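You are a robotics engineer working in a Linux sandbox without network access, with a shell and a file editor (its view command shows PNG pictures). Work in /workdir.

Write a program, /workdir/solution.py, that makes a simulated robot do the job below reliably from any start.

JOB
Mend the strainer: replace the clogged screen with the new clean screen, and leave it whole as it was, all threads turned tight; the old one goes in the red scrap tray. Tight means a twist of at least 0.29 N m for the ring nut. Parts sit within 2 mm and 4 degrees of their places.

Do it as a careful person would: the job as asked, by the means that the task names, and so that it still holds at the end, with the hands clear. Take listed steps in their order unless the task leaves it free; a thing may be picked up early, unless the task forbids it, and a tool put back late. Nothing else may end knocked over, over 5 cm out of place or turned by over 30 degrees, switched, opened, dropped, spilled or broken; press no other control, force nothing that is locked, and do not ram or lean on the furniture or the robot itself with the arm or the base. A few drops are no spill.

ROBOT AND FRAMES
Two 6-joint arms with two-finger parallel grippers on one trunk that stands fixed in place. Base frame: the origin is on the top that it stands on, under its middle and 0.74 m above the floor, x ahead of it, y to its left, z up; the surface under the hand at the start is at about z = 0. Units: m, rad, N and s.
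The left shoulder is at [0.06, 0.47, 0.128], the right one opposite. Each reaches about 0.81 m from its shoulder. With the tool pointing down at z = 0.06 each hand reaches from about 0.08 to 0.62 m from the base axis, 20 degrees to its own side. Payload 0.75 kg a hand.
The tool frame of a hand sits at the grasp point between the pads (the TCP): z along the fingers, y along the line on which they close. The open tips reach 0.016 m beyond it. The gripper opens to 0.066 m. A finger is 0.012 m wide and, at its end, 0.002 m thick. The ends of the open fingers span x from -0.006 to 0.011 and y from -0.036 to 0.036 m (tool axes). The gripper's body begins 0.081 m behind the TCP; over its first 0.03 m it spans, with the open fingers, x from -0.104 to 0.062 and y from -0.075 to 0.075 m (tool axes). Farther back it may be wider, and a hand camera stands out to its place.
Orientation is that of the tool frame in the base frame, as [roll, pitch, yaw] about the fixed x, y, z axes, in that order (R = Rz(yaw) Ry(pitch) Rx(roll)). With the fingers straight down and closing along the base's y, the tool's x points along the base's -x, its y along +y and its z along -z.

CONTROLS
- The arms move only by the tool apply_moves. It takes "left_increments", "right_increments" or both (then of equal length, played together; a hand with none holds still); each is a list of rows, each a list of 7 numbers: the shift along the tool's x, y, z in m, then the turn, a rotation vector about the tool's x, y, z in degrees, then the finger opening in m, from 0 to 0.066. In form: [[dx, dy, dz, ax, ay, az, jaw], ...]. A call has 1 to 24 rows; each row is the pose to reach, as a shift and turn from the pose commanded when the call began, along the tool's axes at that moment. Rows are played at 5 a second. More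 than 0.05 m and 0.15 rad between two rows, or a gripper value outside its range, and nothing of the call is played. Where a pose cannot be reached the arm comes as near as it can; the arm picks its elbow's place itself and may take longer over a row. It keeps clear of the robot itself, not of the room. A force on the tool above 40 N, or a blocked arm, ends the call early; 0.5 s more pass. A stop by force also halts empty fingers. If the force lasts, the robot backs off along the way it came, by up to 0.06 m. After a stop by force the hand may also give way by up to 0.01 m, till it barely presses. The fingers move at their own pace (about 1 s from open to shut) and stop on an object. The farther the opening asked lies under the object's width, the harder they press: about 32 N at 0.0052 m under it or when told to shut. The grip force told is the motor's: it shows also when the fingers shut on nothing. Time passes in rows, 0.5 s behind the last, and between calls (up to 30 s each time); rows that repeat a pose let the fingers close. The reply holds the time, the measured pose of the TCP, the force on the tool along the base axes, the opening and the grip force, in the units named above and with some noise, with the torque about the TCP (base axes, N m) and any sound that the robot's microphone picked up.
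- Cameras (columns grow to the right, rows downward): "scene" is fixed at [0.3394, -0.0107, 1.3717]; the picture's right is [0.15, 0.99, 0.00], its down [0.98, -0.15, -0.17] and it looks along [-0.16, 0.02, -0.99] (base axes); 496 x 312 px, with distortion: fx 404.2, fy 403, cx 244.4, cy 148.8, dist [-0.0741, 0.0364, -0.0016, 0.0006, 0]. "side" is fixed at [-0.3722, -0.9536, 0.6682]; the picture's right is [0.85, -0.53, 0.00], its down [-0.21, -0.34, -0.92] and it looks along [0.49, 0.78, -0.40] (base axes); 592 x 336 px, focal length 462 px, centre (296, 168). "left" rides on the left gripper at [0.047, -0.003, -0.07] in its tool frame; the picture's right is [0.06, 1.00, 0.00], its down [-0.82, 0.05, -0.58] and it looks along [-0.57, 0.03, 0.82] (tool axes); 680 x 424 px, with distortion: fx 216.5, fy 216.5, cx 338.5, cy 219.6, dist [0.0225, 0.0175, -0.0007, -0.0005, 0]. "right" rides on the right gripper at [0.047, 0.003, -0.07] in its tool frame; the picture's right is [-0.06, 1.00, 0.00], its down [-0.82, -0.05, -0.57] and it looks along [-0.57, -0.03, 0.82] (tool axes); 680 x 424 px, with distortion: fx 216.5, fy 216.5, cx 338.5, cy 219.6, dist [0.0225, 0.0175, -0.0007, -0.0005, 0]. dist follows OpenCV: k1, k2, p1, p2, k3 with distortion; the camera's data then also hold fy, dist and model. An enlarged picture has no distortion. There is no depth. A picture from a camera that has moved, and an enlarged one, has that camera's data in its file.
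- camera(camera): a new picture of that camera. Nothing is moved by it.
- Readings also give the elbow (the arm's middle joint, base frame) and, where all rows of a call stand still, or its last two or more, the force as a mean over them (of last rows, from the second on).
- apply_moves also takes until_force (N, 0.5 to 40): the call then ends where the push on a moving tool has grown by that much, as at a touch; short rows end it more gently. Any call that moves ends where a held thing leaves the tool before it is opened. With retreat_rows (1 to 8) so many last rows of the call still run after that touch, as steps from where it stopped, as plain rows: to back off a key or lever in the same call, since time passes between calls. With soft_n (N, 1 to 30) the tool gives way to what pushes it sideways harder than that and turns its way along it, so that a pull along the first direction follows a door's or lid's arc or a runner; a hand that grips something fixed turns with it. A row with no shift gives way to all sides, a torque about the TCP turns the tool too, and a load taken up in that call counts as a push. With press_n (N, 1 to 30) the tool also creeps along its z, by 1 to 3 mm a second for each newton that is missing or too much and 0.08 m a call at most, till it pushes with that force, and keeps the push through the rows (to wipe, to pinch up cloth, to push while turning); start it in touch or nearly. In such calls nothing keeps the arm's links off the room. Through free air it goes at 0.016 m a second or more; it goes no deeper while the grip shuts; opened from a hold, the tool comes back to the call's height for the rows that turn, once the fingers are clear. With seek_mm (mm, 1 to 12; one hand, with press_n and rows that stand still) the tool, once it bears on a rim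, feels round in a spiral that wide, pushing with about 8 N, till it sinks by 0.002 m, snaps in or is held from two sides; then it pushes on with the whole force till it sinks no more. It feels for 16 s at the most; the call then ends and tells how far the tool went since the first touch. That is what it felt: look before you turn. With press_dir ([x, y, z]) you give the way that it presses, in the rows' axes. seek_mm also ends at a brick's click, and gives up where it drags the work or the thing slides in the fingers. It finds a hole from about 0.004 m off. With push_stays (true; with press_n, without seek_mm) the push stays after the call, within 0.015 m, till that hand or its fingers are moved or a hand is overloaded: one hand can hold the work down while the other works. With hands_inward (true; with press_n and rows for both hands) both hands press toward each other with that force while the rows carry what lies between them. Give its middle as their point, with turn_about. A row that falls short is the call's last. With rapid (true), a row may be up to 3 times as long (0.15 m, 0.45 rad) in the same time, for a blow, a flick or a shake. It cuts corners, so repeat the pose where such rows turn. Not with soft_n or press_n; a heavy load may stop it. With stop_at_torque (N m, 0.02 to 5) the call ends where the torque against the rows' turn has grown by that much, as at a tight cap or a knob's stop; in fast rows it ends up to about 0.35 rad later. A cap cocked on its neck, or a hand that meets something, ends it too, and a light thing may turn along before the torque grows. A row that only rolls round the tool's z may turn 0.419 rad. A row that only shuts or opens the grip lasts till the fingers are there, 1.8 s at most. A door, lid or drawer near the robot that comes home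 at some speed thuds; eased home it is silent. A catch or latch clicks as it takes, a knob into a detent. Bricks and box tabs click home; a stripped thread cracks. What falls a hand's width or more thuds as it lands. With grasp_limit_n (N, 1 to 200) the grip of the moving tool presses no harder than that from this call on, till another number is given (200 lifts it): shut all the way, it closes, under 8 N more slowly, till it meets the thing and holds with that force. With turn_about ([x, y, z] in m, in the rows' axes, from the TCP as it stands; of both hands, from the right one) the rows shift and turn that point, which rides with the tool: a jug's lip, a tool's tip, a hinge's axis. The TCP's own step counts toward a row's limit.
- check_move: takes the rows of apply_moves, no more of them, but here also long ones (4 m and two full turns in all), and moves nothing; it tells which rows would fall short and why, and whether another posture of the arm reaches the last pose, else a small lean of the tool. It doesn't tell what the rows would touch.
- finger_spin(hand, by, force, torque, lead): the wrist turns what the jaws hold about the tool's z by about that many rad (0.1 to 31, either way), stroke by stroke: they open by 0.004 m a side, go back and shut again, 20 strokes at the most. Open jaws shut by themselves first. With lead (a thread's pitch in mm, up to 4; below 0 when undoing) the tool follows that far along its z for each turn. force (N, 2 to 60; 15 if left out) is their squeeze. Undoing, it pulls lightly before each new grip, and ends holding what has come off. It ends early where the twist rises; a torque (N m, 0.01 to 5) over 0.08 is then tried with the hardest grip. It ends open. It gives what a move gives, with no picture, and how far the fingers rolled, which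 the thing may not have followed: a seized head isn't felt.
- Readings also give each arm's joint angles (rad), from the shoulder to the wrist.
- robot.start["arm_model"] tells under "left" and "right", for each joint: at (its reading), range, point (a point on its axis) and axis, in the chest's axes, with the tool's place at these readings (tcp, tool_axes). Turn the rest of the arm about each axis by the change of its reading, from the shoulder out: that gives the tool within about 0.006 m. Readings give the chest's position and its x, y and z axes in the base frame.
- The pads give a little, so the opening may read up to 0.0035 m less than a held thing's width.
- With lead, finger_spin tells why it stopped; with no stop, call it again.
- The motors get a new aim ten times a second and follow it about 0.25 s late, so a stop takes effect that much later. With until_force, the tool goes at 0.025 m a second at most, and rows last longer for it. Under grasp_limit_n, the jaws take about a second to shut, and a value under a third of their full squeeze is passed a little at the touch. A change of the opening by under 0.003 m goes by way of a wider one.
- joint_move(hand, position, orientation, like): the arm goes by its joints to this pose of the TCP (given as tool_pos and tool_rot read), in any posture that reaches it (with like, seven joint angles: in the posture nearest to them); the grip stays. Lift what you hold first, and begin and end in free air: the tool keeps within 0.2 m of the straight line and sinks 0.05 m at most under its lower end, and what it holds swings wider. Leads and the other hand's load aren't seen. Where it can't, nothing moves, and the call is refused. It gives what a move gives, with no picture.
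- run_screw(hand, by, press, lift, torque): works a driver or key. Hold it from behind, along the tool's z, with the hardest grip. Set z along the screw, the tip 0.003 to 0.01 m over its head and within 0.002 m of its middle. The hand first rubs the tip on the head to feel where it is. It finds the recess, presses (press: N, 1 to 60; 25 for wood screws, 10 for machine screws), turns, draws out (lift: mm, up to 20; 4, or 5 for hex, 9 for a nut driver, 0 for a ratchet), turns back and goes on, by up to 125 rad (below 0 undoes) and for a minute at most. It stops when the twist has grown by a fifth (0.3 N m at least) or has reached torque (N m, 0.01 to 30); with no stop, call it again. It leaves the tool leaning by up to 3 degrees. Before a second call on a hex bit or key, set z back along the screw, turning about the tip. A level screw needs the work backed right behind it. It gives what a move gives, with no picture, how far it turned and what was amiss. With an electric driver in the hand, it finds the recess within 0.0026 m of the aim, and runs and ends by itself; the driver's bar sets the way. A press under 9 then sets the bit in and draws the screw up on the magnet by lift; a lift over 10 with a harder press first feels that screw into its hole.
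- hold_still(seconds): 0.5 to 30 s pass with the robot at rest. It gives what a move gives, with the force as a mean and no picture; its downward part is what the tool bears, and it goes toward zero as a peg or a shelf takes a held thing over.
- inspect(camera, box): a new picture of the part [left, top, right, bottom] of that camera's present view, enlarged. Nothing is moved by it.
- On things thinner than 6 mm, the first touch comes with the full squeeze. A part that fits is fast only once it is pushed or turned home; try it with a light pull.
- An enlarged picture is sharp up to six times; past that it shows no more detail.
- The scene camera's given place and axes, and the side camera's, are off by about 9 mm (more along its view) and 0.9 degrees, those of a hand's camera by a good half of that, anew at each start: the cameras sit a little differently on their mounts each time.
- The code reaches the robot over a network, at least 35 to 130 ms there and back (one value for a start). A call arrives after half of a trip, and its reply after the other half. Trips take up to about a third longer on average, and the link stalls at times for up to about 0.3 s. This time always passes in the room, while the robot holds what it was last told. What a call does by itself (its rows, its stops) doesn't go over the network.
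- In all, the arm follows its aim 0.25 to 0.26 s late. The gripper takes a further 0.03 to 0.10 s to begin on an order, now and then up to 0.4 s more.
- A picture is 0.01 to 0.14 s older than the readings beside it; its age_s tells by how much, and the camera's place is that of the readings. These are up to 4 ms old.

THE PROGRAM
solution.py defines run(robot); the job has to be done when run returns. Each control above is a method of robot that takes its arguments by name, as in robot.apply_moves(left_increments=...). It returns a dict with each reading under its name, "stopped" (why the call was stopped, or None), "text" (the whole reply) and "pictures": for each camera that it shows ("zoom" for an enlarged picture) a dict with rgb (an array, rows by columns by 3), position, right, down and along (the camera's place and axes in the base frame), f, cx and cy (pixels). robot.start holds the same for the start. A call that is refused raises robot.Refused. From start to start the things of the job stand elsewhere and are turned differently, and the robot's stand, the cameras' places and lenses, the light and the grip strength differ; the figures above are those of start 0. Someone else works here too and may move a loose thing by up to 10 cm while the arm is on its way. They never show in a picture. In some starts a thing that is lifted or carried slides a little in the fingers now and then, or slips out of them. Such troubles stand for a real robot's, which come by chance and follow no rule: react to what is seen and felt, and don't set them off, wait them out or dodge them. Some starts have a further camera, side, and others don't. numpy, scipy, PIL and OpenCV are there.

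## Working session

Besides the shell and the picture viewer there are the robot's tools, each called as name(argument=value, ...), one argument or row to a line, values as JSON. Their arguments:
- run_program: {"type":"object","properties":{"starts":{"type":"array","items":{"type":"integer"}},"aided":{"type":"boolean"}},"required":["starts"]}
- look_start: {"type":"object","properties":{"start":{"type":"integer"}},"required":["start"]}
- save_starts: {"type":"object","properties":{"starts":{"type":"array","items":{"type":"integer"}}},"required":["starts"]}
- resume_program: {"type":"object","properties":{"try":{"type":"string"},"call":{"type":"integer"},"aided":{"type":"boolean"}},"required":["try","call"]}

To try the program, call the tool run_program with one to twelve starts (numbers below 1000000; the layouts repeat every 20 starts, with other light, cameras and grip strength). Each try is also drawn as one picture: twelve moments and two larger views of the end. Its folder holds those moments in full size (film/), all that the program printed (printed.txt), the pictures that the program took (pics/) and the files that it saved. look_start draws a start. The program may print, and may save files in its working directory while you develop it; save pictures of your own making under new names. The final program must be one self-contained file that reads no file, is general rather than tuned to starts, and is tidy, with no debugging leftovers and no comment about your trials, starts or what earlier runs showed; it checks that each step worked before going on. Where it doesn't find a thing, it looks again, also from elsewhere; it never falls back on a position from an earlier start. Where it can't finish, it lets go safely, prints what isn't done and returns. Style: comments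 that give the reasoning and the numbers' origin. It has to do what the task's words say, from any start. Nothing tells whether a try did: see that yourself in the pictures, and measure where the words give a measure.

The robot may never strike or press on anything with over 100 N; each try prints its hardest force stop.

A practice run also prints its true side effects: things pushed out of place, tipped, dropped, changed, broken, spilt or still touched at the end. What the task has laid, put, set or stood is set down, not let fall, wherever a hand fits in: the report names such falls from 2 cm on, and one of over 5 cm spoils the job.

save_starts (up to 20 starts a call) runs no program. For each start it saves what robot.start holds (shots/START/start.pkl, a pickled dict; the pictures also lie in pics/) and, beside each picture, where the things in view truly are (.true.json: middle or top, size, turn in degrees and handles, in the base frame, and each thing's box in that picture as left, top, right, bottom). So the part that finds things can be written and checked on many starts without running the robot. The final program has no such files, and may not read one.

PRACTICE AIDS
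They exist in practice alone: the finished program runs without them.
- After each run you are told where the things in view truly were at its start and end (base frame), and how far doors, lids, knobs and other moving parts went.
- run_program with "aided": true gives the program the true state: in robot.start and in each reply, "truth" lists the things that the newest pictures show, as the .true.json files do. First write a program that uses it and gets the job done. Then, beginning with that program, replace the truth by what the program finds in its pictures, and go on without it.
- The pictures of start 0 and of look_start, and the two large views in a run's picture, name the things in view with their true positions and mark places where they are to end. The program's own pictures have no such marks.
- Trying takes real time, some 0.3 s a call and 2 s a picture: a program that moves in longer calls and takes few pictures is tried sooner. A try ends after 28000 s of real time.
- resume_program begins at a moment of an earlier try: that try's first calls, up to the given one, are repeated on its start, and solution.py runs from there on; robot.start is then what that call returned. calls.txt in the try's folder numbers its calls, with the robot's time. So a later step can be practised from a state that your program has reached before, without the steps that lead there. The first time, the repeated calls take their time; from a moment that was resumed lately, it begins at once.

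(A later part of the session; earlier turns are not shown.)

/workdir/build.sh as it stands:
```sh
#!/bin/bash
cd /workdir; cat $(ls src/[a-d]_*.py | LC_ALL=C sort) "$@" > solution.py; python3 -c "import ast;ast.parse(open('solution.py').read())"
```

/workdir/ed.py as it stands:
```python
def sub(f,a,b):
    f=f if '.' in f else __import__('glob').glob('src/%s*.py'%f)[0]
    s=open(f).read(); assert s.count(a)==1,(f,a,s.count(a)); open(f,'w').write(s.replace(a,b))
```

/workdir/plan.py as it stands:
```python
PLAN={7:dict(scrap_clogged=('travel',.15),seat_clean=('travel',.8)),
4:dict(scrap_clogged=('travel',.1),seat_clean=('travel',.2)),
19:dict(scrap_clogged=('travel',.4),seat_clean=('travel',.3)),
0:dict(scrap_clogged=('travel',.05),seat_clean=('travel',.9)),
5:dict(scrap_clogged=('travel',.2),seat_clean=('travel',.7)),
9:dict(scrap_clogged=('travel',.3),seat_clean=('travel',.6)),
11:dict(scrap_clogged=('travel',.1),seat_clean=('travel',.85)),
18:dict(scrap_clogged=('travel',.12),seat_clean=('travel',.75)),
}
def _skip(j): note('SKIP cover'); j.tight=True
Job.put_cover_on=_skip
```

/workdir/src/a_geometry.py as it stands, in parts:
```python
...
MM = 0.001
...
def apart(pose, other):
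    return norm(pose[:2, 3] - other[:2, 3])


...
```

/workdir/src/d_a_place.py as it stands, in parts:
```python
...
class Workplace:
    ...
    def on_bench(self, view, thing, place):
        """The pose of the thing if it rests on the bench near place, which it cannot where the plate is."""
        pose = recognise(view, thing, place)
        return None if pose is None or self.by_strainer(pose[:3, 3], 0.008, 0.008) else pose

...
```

```bash
cd /workdir && awk '/FORCED scrap/{p=1} p' runs/030_start4/trace.txt | grep -v "lag \|==\|scrap t" | cut -c1-170 | head -48
```

```text
289 #168 FORCED scrap_clogged travel 0.1
293 #170 PRINT Trying again: the right arm was stopped: the held thing left the tool.
300 #175 jaw right [238.2 -35.  152.2] yaw 51 pitch 7 w 66.2 0.2
305 #176 travel right [ 343.1 -215.9  150. ] yaw 42 pitch 0 miss [ 0.1  1.6 -6.3]
305 #178 [44] cand clogged [[150.0, -121.0], [192.0, 140.0], [192.0, 13.0]] true [227.  78.  70.] 54
305 #179 [45] recog clogged NONE bad 1.00 true [227.  78.  70.] 54
310 #180 travel right [ 200. -300.  300.] yaw -0 pitch 0 miss [ 2.8  0.3 -0.9]
314 #181 travel left [191.9 139.7 150. ] yaw -68 pitch 0 miss [-0.1  1.4  1.3]
314 #182    sight 3 [-0.3  0.7  0.3] [ 0.1 -0.1  0. ] 
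314 #182 [46] track clogged NONE bad 0.57 true [227.  78.  70.] 54
314 #182 [47] recog clogged NONE bad 1.00 true [227.  78.  70.] 54
314 #182 [48] recog clogged NONE bad 1.00 true [227.  78.  70.] 54
321 #183 travel left [191.8  12.7 150. ] yaw -74 pitch 0 miss [ 1.2 -1.1  1.6]
321 #184    sight 3 [1.5 0.  0.1] [-0.1 -0.1  0.1] 
321 #184 [49] track clogged NONE bad 0.52 true [227.  78.  70.] 54
321 #184 [50] recog clogged NONE bad 1.00 true [227.  78.  70.] 54
321 #184 [51] recog clogged NONE bad 1.00 true [227.  78.  70.] 54
329 #185 travel left [228.4  69.9 150. ] yaw -67 pitch 0 miss [-1.2  1.6  1.4]
329 #186    sight 0 [0. 0. 0.] [0. 0. 0.] [52]
329 #191    sight 5 [-1.   0.  -0.2] [-0.  -0.1  0. ] 
329 #191 [53] track clogged NONE bad 0.58 true [227.  78.  70.] 54
329 #191 [54] recog clogged NONE bad 0.60 true [227.  78.  70.] 54
329 #191 [55] recog clogged [223.8  73.   67.8] 56 bad 0.19 true [227.  78.  70.] 54
342 #192 travel left [200. 300. 300.] yaw -0 pitch 0 miss [ 0.8 -3.4 -3.7]
347 #193 travel right [226.6  72.9 129.7] yaw -3 pitch 50 miss [0.9 0.1 9.1]
347 #194    sight 2 [-0.4  0.2 -0.6] [0.3 0.2 0. ] [56]
347 #194 [57] track clogged d [ 0.9 -0.3  1.9] [ 0.  -0.  -0.9] at [224.7  72.7  69.7] bad 0.21 true [227.  78.  70.] 54
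349 #195    settle [-0.8 -0.5  1.2]
349 #196    sight 3 [0.3 0.6 0.3] [ 0.2 -0.1 -0.3] 
349 #196 [58] track clogged d [ 0.4 -0.1 -0.3] [0.  0.  0.1] at [225.1  72.6  69.4] bad 0.05 true [227.  78.  70.] 54
352 #198    settle [-0.5 -0.2 -0.1]
352 #199    sight 4 [ 0.3 -0.1 -0.2] [ 0.1 -0.2  0.1] 
352 #199 [59] track clogged d [-0.4  0.2  0.4] [-0.  -0.2  0.1] at [224.7  72.8  69.8] bad 0.10 true [227.  78.  70.] 54
356 #202    settle [0.1 0.2 1.1]
358 #203 jaw right [227.2  73.2  72.5] yaw -3 pitch 50 w 28.2 31.5
358 #203 PRINT Trying again: the fingers did not close on the clogged screen.
365 #208 jaw right [227.2  73.5  74. ] yaw -3 pitch 50 w 66.0 0.0
374 #211 travel right [ 344.9 -215.7  150. ] yaw 42 pitch 0 miss [ 1.2  1.3 -3. ]
374 #213 [61] cand clogged [[152.0, -120.0], [192.0, 13.0], [192.0, 140.0]] true [221.  77.  69.] 43
374 #214 [62] recog clogged NONE bad 1.00 true [221.  77.  69.] 43
379 #215 travel right [ 200. -300.  300.] yaw -0 pitch 0 miss [ 1.6  1.5 -2.9]
384 #216 travel left [191.8  12.7 150. ] yaw -74 pitch 0 miss [ 1.4 -1.4  0.7]
384 #217    sight 2 [1.  0.3 0.2] [-0.1  0.  -0. ] [63]
384 #217 [64] track clogged d [ 8.6 -3.1  1.7] [0.1 0.7 0.3] at [205.1  72.2  67.7] bad 0.43 true [221.  77.  69.] 43
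389 #218 travel left [200. 300. 300.] yaw -0 pitch 0 miss [ 0.8 -1.8 -1.1]
394 #219 travel right [205.2  72.2 133.7] yaw 75 pitch 10 miss [-1.9 -1.9  9.8]
394 #220    sight 7 [-0.1 -0.3  0.2] [-0.4  0.1  0.2] 
394 #220 [65] track clogged NONE bad 0.71 true [221.  77.  69.] 43
```

```bash
cd /workdir && python3 - <<'E'
from ed import sub
sub('d_a','''        if pose is None:
            pose = self.on_bench(view, thing, place)
''','''        if pose is None or apart(pose, self.plate) > 3 * MM:
            pose = self.on_bench(view, thing, place)
''')
sub('d_b','''        if abs(arm.width - thing.width) > 2 * MM:
''','''        if not -4 * MM < arm.width - thing.width < 2 * MM:      # with the tray's wall caught too, it is 3 mm more
''')
E
./build.sh dev.py drop.py plan.py
```

```text
(no output)
```

run_program(
  starts=[4,19,0,5,9,11,18],
  aided=true,
)

```text
start 4: the program ran to its end; ended at 518 s after 328 calls; force stops 0; side effects: none; picture: runs/031_start4/film.png
truly, at the start (base frame, m): clean screen middle [0.155, -0.116, 0.028], turned 64.0 degrees; strainer bowl middle [0.2, 0.08, 0.071], turned -90.0 degrees; ring nut middle [0.2, 0.08, 0.046], turned -90.0 degrees; clogged screen middle [0.2, 0.08, 0.066], turned -90.0 degrees; red scrap tray top [0.35, -0.21, 0.004], turned -93.0 degrees; leaflet middle [0.483, 0.119, 0.133], turned -88.0 degrees; scrap tray middle [0.35, -0.21, 0.018], turned -93.0 degrees; descaler tub middle [0.585, -0.165, 0.048], turned -99.0 degrees; spring tub middle [0.51, -0.37, 0.03], turned -106.0 degrees; gaskets carton middle [0.605, -0.29, 0.025], turned -93.0 degrees; washer tub middle [0.495, -0.46, 0.022], turned -109.0 degrees; sealant bottle middle [0.445, 0.44, 0.051], turned -77.0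 degrees; oil bottle middle [0.57, 0.395, 0.061], turned -79.0 degrees; hose tails carton middle [0.6, -0.44, 0.03], turned -86.0 degrees
truly, at the end (base frame, m): clean screen middle [0.2, 0.08, 0.066], turned 139.0 degrees; strainer bowl middle [0.079, 0.176, 0.029], turned 76.0 degrees; ring nut middle [0.079, 0.177, 0.009], turned -15.0 degrees; clogged screen middle [0.356, -0.204, 0.019], turned -134.0 degrees; red scrap tray top [0.35, -0.209, 0.004], turned -93.0 degrees; scrap tray middle [0.35, -0.209, 0.018], turned -93.0 degrees; sealant bottle middle [0.445, 0.44, 0.051], turned -77.0 degrees; leaflet middle [0.501, 0.127, 0.133], turned -84.0 degrees; spring tub middle [0.51, -0.37, 0.03], turned -106.0 degrees; o-ring tub middle [0.44, 0.525, 0.028], turned -74.0 degrees; washer tub middle [0.495, -0.46, 0.022], turned -109.0 degrees
Trying again: the right arm was stopped: the held thing left the tool.
Trying again: the right arm was stopped: the held thing left the tool.
Done: the clean screen is in, the nut is tight and the clogged screen is in the tray.

start 19: the program ran to its end; ended at 524 s after 314 calls; force stops 0; side effects: none; picture: runs/031_start19/film.png
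truly, at the start (base frame, m): clean screen middle [0.211, -0.177, 0.028], turned -130.0 degrees; strainer bowl middle [0.3, 0.08, 0.071], turned -90.0 degrees; ring nut middle [0.3, 0.08, 0.046], turned -90.0 degrees; clogged screen middle [0.3, 0.08, 0.066], turned -90.0 degrees; red scrap tray top [0.45, -0.21, 0.004], turned -93.0 degrees; scrap tray middle [0.45, -0.21, 0.018], turned -93.0 degrees; leaflet middle [0.594, 0.128, 0.133], turned -91.0 degrees; spring tub middle [0.61, -0.37, 0.03], turned -106.0 degrees; descaler tub middle [0.685, -0.165, 0.048], turned -99.0 degrees; sealant bottle middle [0.545, 0.44, 0.051], turned -77.0 degrees
truly, at the end (base frame, m): clean screen middle [0.3, 0.08, 0.066], turned 65.0 degrees; strainer bowl middle [0.195, 0.202, 0.029], turned -90.0 degrees; ring nut middle [0.194, 0.202, 0.009], turned 180.0 degrees; clogged screen middle [0.458, -0.206, 0.019], turned -150.0 degrees; red scrap tray top [0.451, -0.209, 0.004], turned -93.0 degrees; scrap tray middle [0.451, -0.209, 0.018], turned -93.0 degrees
Trying again: the right arm was stopped: the held thing left the tool.
Trying again: the right arm was stopped: the held thing left the tool.
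Done: the clean screen is in, the nut is tight and the clogged screen is in the tray.

start 0: the program ran to its end; ended at 562 s after 302 calls; force stops 0; side effects: none; picture: runs/031_start0/film.png
truly, at the start (base frame, m): clean screen middle [0.196, -0.054, 0.028], turned -141.0 degrees; strainer bowl middle [0.2, 0.08, 0.071], turned -90.0 degrees; ring nut middle [0.2, 0.08, 0.046], turned -90.0 degrees; clogged screen middle [0.2, 0.08, 0.066], turned -90.0 degrees; red scrap tray top [0.35, -0.21, 0.004], turned -93.0 degrees; leaflet middle [0.398, 0.099, 0.133], turned -89.0 degrees; scrap tray middle [0.35, -0.21, 0.018], turned -93.0 degrees; descaler tub middle [0.585, -0.165, 0.048], turned -99.0 degrees; spring tub middle [0.51, -0.37, 0.03], turned -106.0 degrees; sealant bottle middle [0.445, 0.44, 0.051], turned -77.0 degrees
truly, at the end (base frame, m): clean screen middle [0.2, 0.08, 0.066], turned -92.0 degrees; strainer bowl middle [0.075, 0.175, 0.029], turned -104.0 degrees; ring nut middle [0.076, 0.175, 0.009], turned 159.0 degrees; clogged screen middle [0.351, -0.212, 0.032], turned -16.0 degrees; red scrap tray top [0.35, -0.21, 0.004], turned -93.0 degrees; scrap tray middle [0.35, -0.21, 0.018], turned -93.0 degrees; leaflet middle [0.398, 0.099, 0.133], turned -89.0 degrees; sealant bottle middle [0.445, 0.44, 0.051], turned -77.0 degrees; spring tub middle [0.51, -0.37, 0.03], turned -106.0 degrees; o-ring tub middle [0.44, 0.525, 0.028], turned -74.0 degrees; washer tub middle [0.495, -0.46, 0.022], turned -109.0 degrees; oil bottle middle [0.57, 0.395, 0.061], turned -79.0 degrees
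Trying again: the right arm was stopped: the held thing left the tool.
Trying again: the clean screen is no longer where it was.
Trying again: the right arm was stopped: the held thing left the tool.
Done: the clean screen is in, the nut is tight and the clogged screen is in the tray.

start 5: the program ran to its end; ended at 662 s after 322 calls; force stops 7, the hardest at 49 N; side effects: st clogged was dropped, not set down; picture: runs/031_start5/film.png
truly, at the start (base frame, m): clean screen middle [0.117, -0.081, 0.028], turned -134.0 degrees; strainer bowl middle [0.2, 0.03, 0.071], turned -90.0 degrees; ring nut middle [0.2, 0.03, 0.046], turned -90.0 degrees; clogged screen middle [0.2, 0.03, 0.066], turned -90.0 degrees; red scrap tray top [0.35, -0.26, 0.004], turned -93.0 degrees; leaflet middle [0.355, 0.079, 0.133], turned -88.0 degrees; scrap tray middle [0.35, -0.26, 0.018], turned -93.0 degrees; descaler tub middle [0.585, -0.215, 0.048], turned -99.0 degrees; spring tub middle [0.51, -0.42, 0.03], turned -106.0 degrees; gaskets carton middle [0.605, -0.34, 0.025], turned -93.0 degrees; sealant bottle middle [0.445, 0.39, 0.051], turned -77.0 degrees; washer tub middle [0.495, -0.51, 0.022], turned -109.0 degrees; oil bottle middle [0.57, 0.345, 0.061], turned -79.0 degrees; hose tails carton middle [0.6, -0.49, 0.03], turned -86.0 degrees
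truly, at the end (base frame, m): clean screen middle [0.104, -0.061, 0.028], turned -132.0 degrees; strainer bowl middle [0.12, 0.177, 0.029], turned -74.0 degrees; ring nut middle [0.119, 0.177, 0.009], turned -170.0 degrees; clogged screen middle [0.139, -0.087, 0.015], turned 178.0 degrees; red scrap tray top [0.35, -0.26, 0.004], turned -93.0 degrees; scrap tray middle [0.35, -0.26, 0.018], turned -93.0 degrees; leaflet middle [0.355, 0.079, 0.133], turned -88.0 degrees; sealant bottle middle [0.445, 0.39, 0.051], turned -77.0 degrees; o-ring tub middle [0.44, 0.475, 0.028], turned -74.0 degrees; spring tub middle [0.51, -0.42, 0.03], turned -106.0 degrees
Trying again: the right arm was stopped: the held thing left the tool.
Trying again: the right arm was stopped: stopped in row 3 (right hand): the force on the tool passed its limit at 45 N (the readings are from after the stop); the commanded pose is now the measured one.
Trying again: the right arm was stopped: stopped in row 3 (right hand): the force on the tool passed its limit at 49 N (the readings are from after the stop); the commanded pose is now the measured one.
Trying again: the right arm was stopped: stopped in row 4 (right hand): the force on the tool passed its limit at 40 N (the readings are from after the stop); the commanded pose is now the measured one.
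Stopped, as no arm can reach the clogged screen. Not done: the clogged screen is not in the tray; the clean screen is not known to be seated; the ring nut has not been tightened on it.

start 9: the program ran to its end; ended at 523 s after 300 calls; force stops 0; side effects: none; picture: runs/031_start9/film.png
truly, at the start (base frame, m): clean screen middle [0.047, 0.092, 0.028], turned -39.0 degrees; strainer bowl middle [0.2, 0.08, 0.071], turned -90.0 degrees; ring nut middle [0.2, 0.08, 0.046], turned -90.0 degrees; clogged screen middle [0.2, 0.08, 0.066], turned -90.0 degrees; red scrap tray top [0.35, -0.21, 0.004], turned -93.0 degrees; leaflet middle [0.385, 0.132, 0.133], turned -100.0 degrees; scrap tray middle [0.35, -0.21, 0.018], turned -93.0 degrees; descaler tub middle [0.585, -0.165, 0.048], turned -99.0 degrees; sealant bottle middle [0.445, 0.44, 0.051], turned -77.0 degrees; spring tub middle [0.51, -0.37, 0.03], turned -106.0 degrees; gaskets carton middle [0.605, -0.29, 0.025], turned -93.0 degrees; oil bottle middle [0.57, 0.395, 0.061], turned -79.0 degrees; o-ring tub middle [0.44, 0.525, 0.028], turned -74.0 degrees; washer tub middle [0.495, -0.46, 0.022], turned -109.0 degrees
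truly, at the end (base frame, m): clean screen middle [0.2, 0.08, 0.066], turned -127.0 degrees; strainer bowl middle [0.089, 0.188, 0.029], turned -90.0 degrees; ring nut middle [0.089, 0.189, 0.009], turned 174.0 degrees; clogged screen middle [0.351, -0.211, 0.02], turned 46.0 degrees; red scrap tray top [0.351, -0.209, 0.004], turned -93.0 degrees; leaflet middle [0.385, 0.132, 0.133], turned -100.0 degrees; scrap tray middle [0.351, -0.209, 0.018], turned -93.0 degrees; spring tub middle [0.51, -0.37, 0.03], turned -106.0 degrees; o-ring tub middle [0.44, 0.525, 0.028], turned -74.0 degrees; washer tub middle [0.495, -0.46, 0.022], turned -109.0 degrees; oil bottle middle [0.57, 0.395, 0.061], turned -79.0 degrees
Trying again: the right arm was stopped: the held thing left the tool.
Trying again: the left arm was stopped: the held thing left the tool.
Done: the clean screen is in, the nut is tight and the clogged screen is in the tray.

start 11: the program ran to its end; ended at 499 s after 283 calls; force stops 0; side effects: st screen is still touched; picture: runs/031_start11/film.png
truly, at the start (base frame, m): clean screen middle [0.174, -0.014, 0.028], turned 156.0 degrees; strainer bowl middle [0.1, 0.08, 0.071], turned -90.0 degrees; ring nut middle [0.1, 0.08, 0.046], turned -90.0 degrees; clogged screen middle [0.1, 0.08, 0.066], turned -90.0 degrees; red scrap tray top [0.124, -0.144, 0.004], turned -158.0 degrees; leaflet middle [0.318, 0.171, 0.133], turned -88.0 degrees; descaler tub middle [0.485, -0.165, 0.048], turned -99.0 degrees; scrap tray middle [0.124, -0.144, 0.018], turned -158.0 degrees; gaskets carton middle [0.505, -0.29, 0.025], turned -93.0 degrees; spring tub middle [0.41, -0.37, 0.03], turned -106.0 degrees; oil bottle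 middle [0.47, 0.395, 0.061], turned -79.0 degrees; sealant bottle middle [0.345, 0.44, 0.051], turned -77.0 degrees; washer tub middle [0.395, -0.46, 0.022], turned -109.0 degrees; hose tails carton middle [0.5, -0.44, 0.03], turned -86.0 degrees; o-ring tub middle [0.34, 0.525, 0.028], turned -74.0 degrees
truly, at the end (base frame, m): clean screen middle [0.052, -0.018, 0.215], turned 85.0 degrees; strainer bowl middle [-0.018, 0.179, 0.029], turned 75.0 degrees; ring nut middle [-0.018, 0.18, 0.009], turned -18.0 degrees; clogged screen middle [0.126, -0.144, 0.032], turned -171.0 degrees; red scrap tray top [0.124, -0.144, 0.004], turned -158.0 degrees; scrap tray middle [0.124, -0.144, 0.018], turned -158.0 degrees; leaflet middle [0.318, 0.171, 0.133], turned -88.0 degrees; spring tub middle [0.41, -0.37, 0.03], turned -106.0 degrees; washer tub middle [0.395, -0.46, 0.022], turned -109.0 degrees; descaler tub middle [0.485, -0.165, 0.048], turned -99.0 degrees; gaskets carton middle [0.505, -0.29, 0.025], turned -93.0 degrees; hose tails carton middle [0.5, -0.44, 0.03], turned -86.0 degrees
Trying again: the right arm was stopped: the held thing left the tool.
Trying again: the left arm was stopped: the held thing left the tool.
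Trying again: the left arm cannot put the clean screen down as it is held.
Trying again: the left arm was stopped: it would meet the robot itself.
Stopped, as too many mishaps. Not done: the clean screen is not known to be seated; the ring nut has not been tightened on it.
The hands are not yet clear: the left arm cannot put the clean screen down as it is held.
The hands are not yet clear: the left arm cannot put the clean screen down as it is held.
The hands are not yet clear: the left arm cannot put the clean screen down as it is held.

start 18: the program ran to its end; ended at 580 s after 361 calls; force stops 0; side effects: none; picture: runs/031_start18/film.png
truly, at the start (base frame, m): clean screen middle [0.208, -0.108, 0.028], turned 136.0 degrees; strainer bowl middle [0.3, 0.08, 0.071], turned -90.0 degrees; ring nut middle [0.3, 0.08, 0.046], turned -90.0 degrees; clogged screen middle [0.3, 0.08, 0.066], turned -90.0 degrees; red scrap tray top [0.322, -0.131, 0.004], turned 178.0 degrees; scrap tray middle [0.322, -0.131, 0.018], turned 178.0 degrees; leaflet middle [0.524, 0.175, 0.133], turned -89.0 degrees; descaler tub middle [0.685, -0.165, 0.048], turned -99.0 degrees; sealant bottle middle [0.545, 0.44, 0.051], turned -77.0 degrees; spring tub middle [0.61, -0.37, 0.03], turned -106.0 degrees
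truly, at the end (base frame, m): clean screen middle [0.3, 0.08, 0.066], turned 68.0 degrees; strainer bowl middle [0.192, 0.199, 0.029], turned -90.0 degrees; ring nut middle [0.192, 0.2, 0.009], turned 168.0 degrees; clogged screen middle [0.317, -0.134, 0.019], turned 45.0 degrees; red scrap tray top [0.317, -0.135, 0.004], turned 178.0 degrees; scrap tray middle [0.317, -0.135, 0.018], turned 178.0 degrees; leaflet middle [0.524, 0.175, 0.133], turned -89.0 degrees
Trying again: the right arm was stopped: the held thing left the tool.
Trying again: the left arm was stopped: the held thing left the tool.
Trying again: the clean screen is not seated.
Done: the clean screen is in, the nut is tight and the clogged screen is in the tray.
```

```bash
cd /workdir && ls && wc -l src/*.py && cat build.sh
```

```text
an2.pkl
an2.py
an3.py
an3_offs+base.pkl
an3_offs+flex.pkl
an3_offs.pkl
an4.pkl
an4.py
an5.py
an6.py
an7.py
an8.py
ba0.py
ba1.pkl
ba1.py
build.sh
dev.py
dr.py
drop.py
e1.py
e10.py
e2.py
e3.py
e4.py
e5.py
e6.py
e7.py
e8.py
e9.py
ed.py
fr.py
fr2.py
lib0.py
lm.py
lv.py
mont.py
pics
plan.py
rf.py
runs
shots
sm.py
solution.py
src
start0
t1.py
t10.py
t11.py
t12.py
t13.py
t14.py
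t15.py
t16.py
t17.py
t18.py
t19.py
t2.py
t3.py
t4.py
t5.py
t6.py
t7.py
t8.py
t9.py
tab.py
tv.py
v
vis0.py
  197 src/a_geometry.py
  157 src/b_a_plate.py
  228 src/b_b_parts.py
  299 src/c_arm.py
   83 src/c_room.py
  262 src/d_a_place.py
  209 src/d_b_carry.py
  290 src/d_c_job.py
 1725 total
#!/bin/bash
cd /workdir; cat $(ls src/[a-d]_*.py | LC_ALL=C sort) "$@" > solution.py; python3 -c "import ast;ast.parse(open('solution.py').read())"
```

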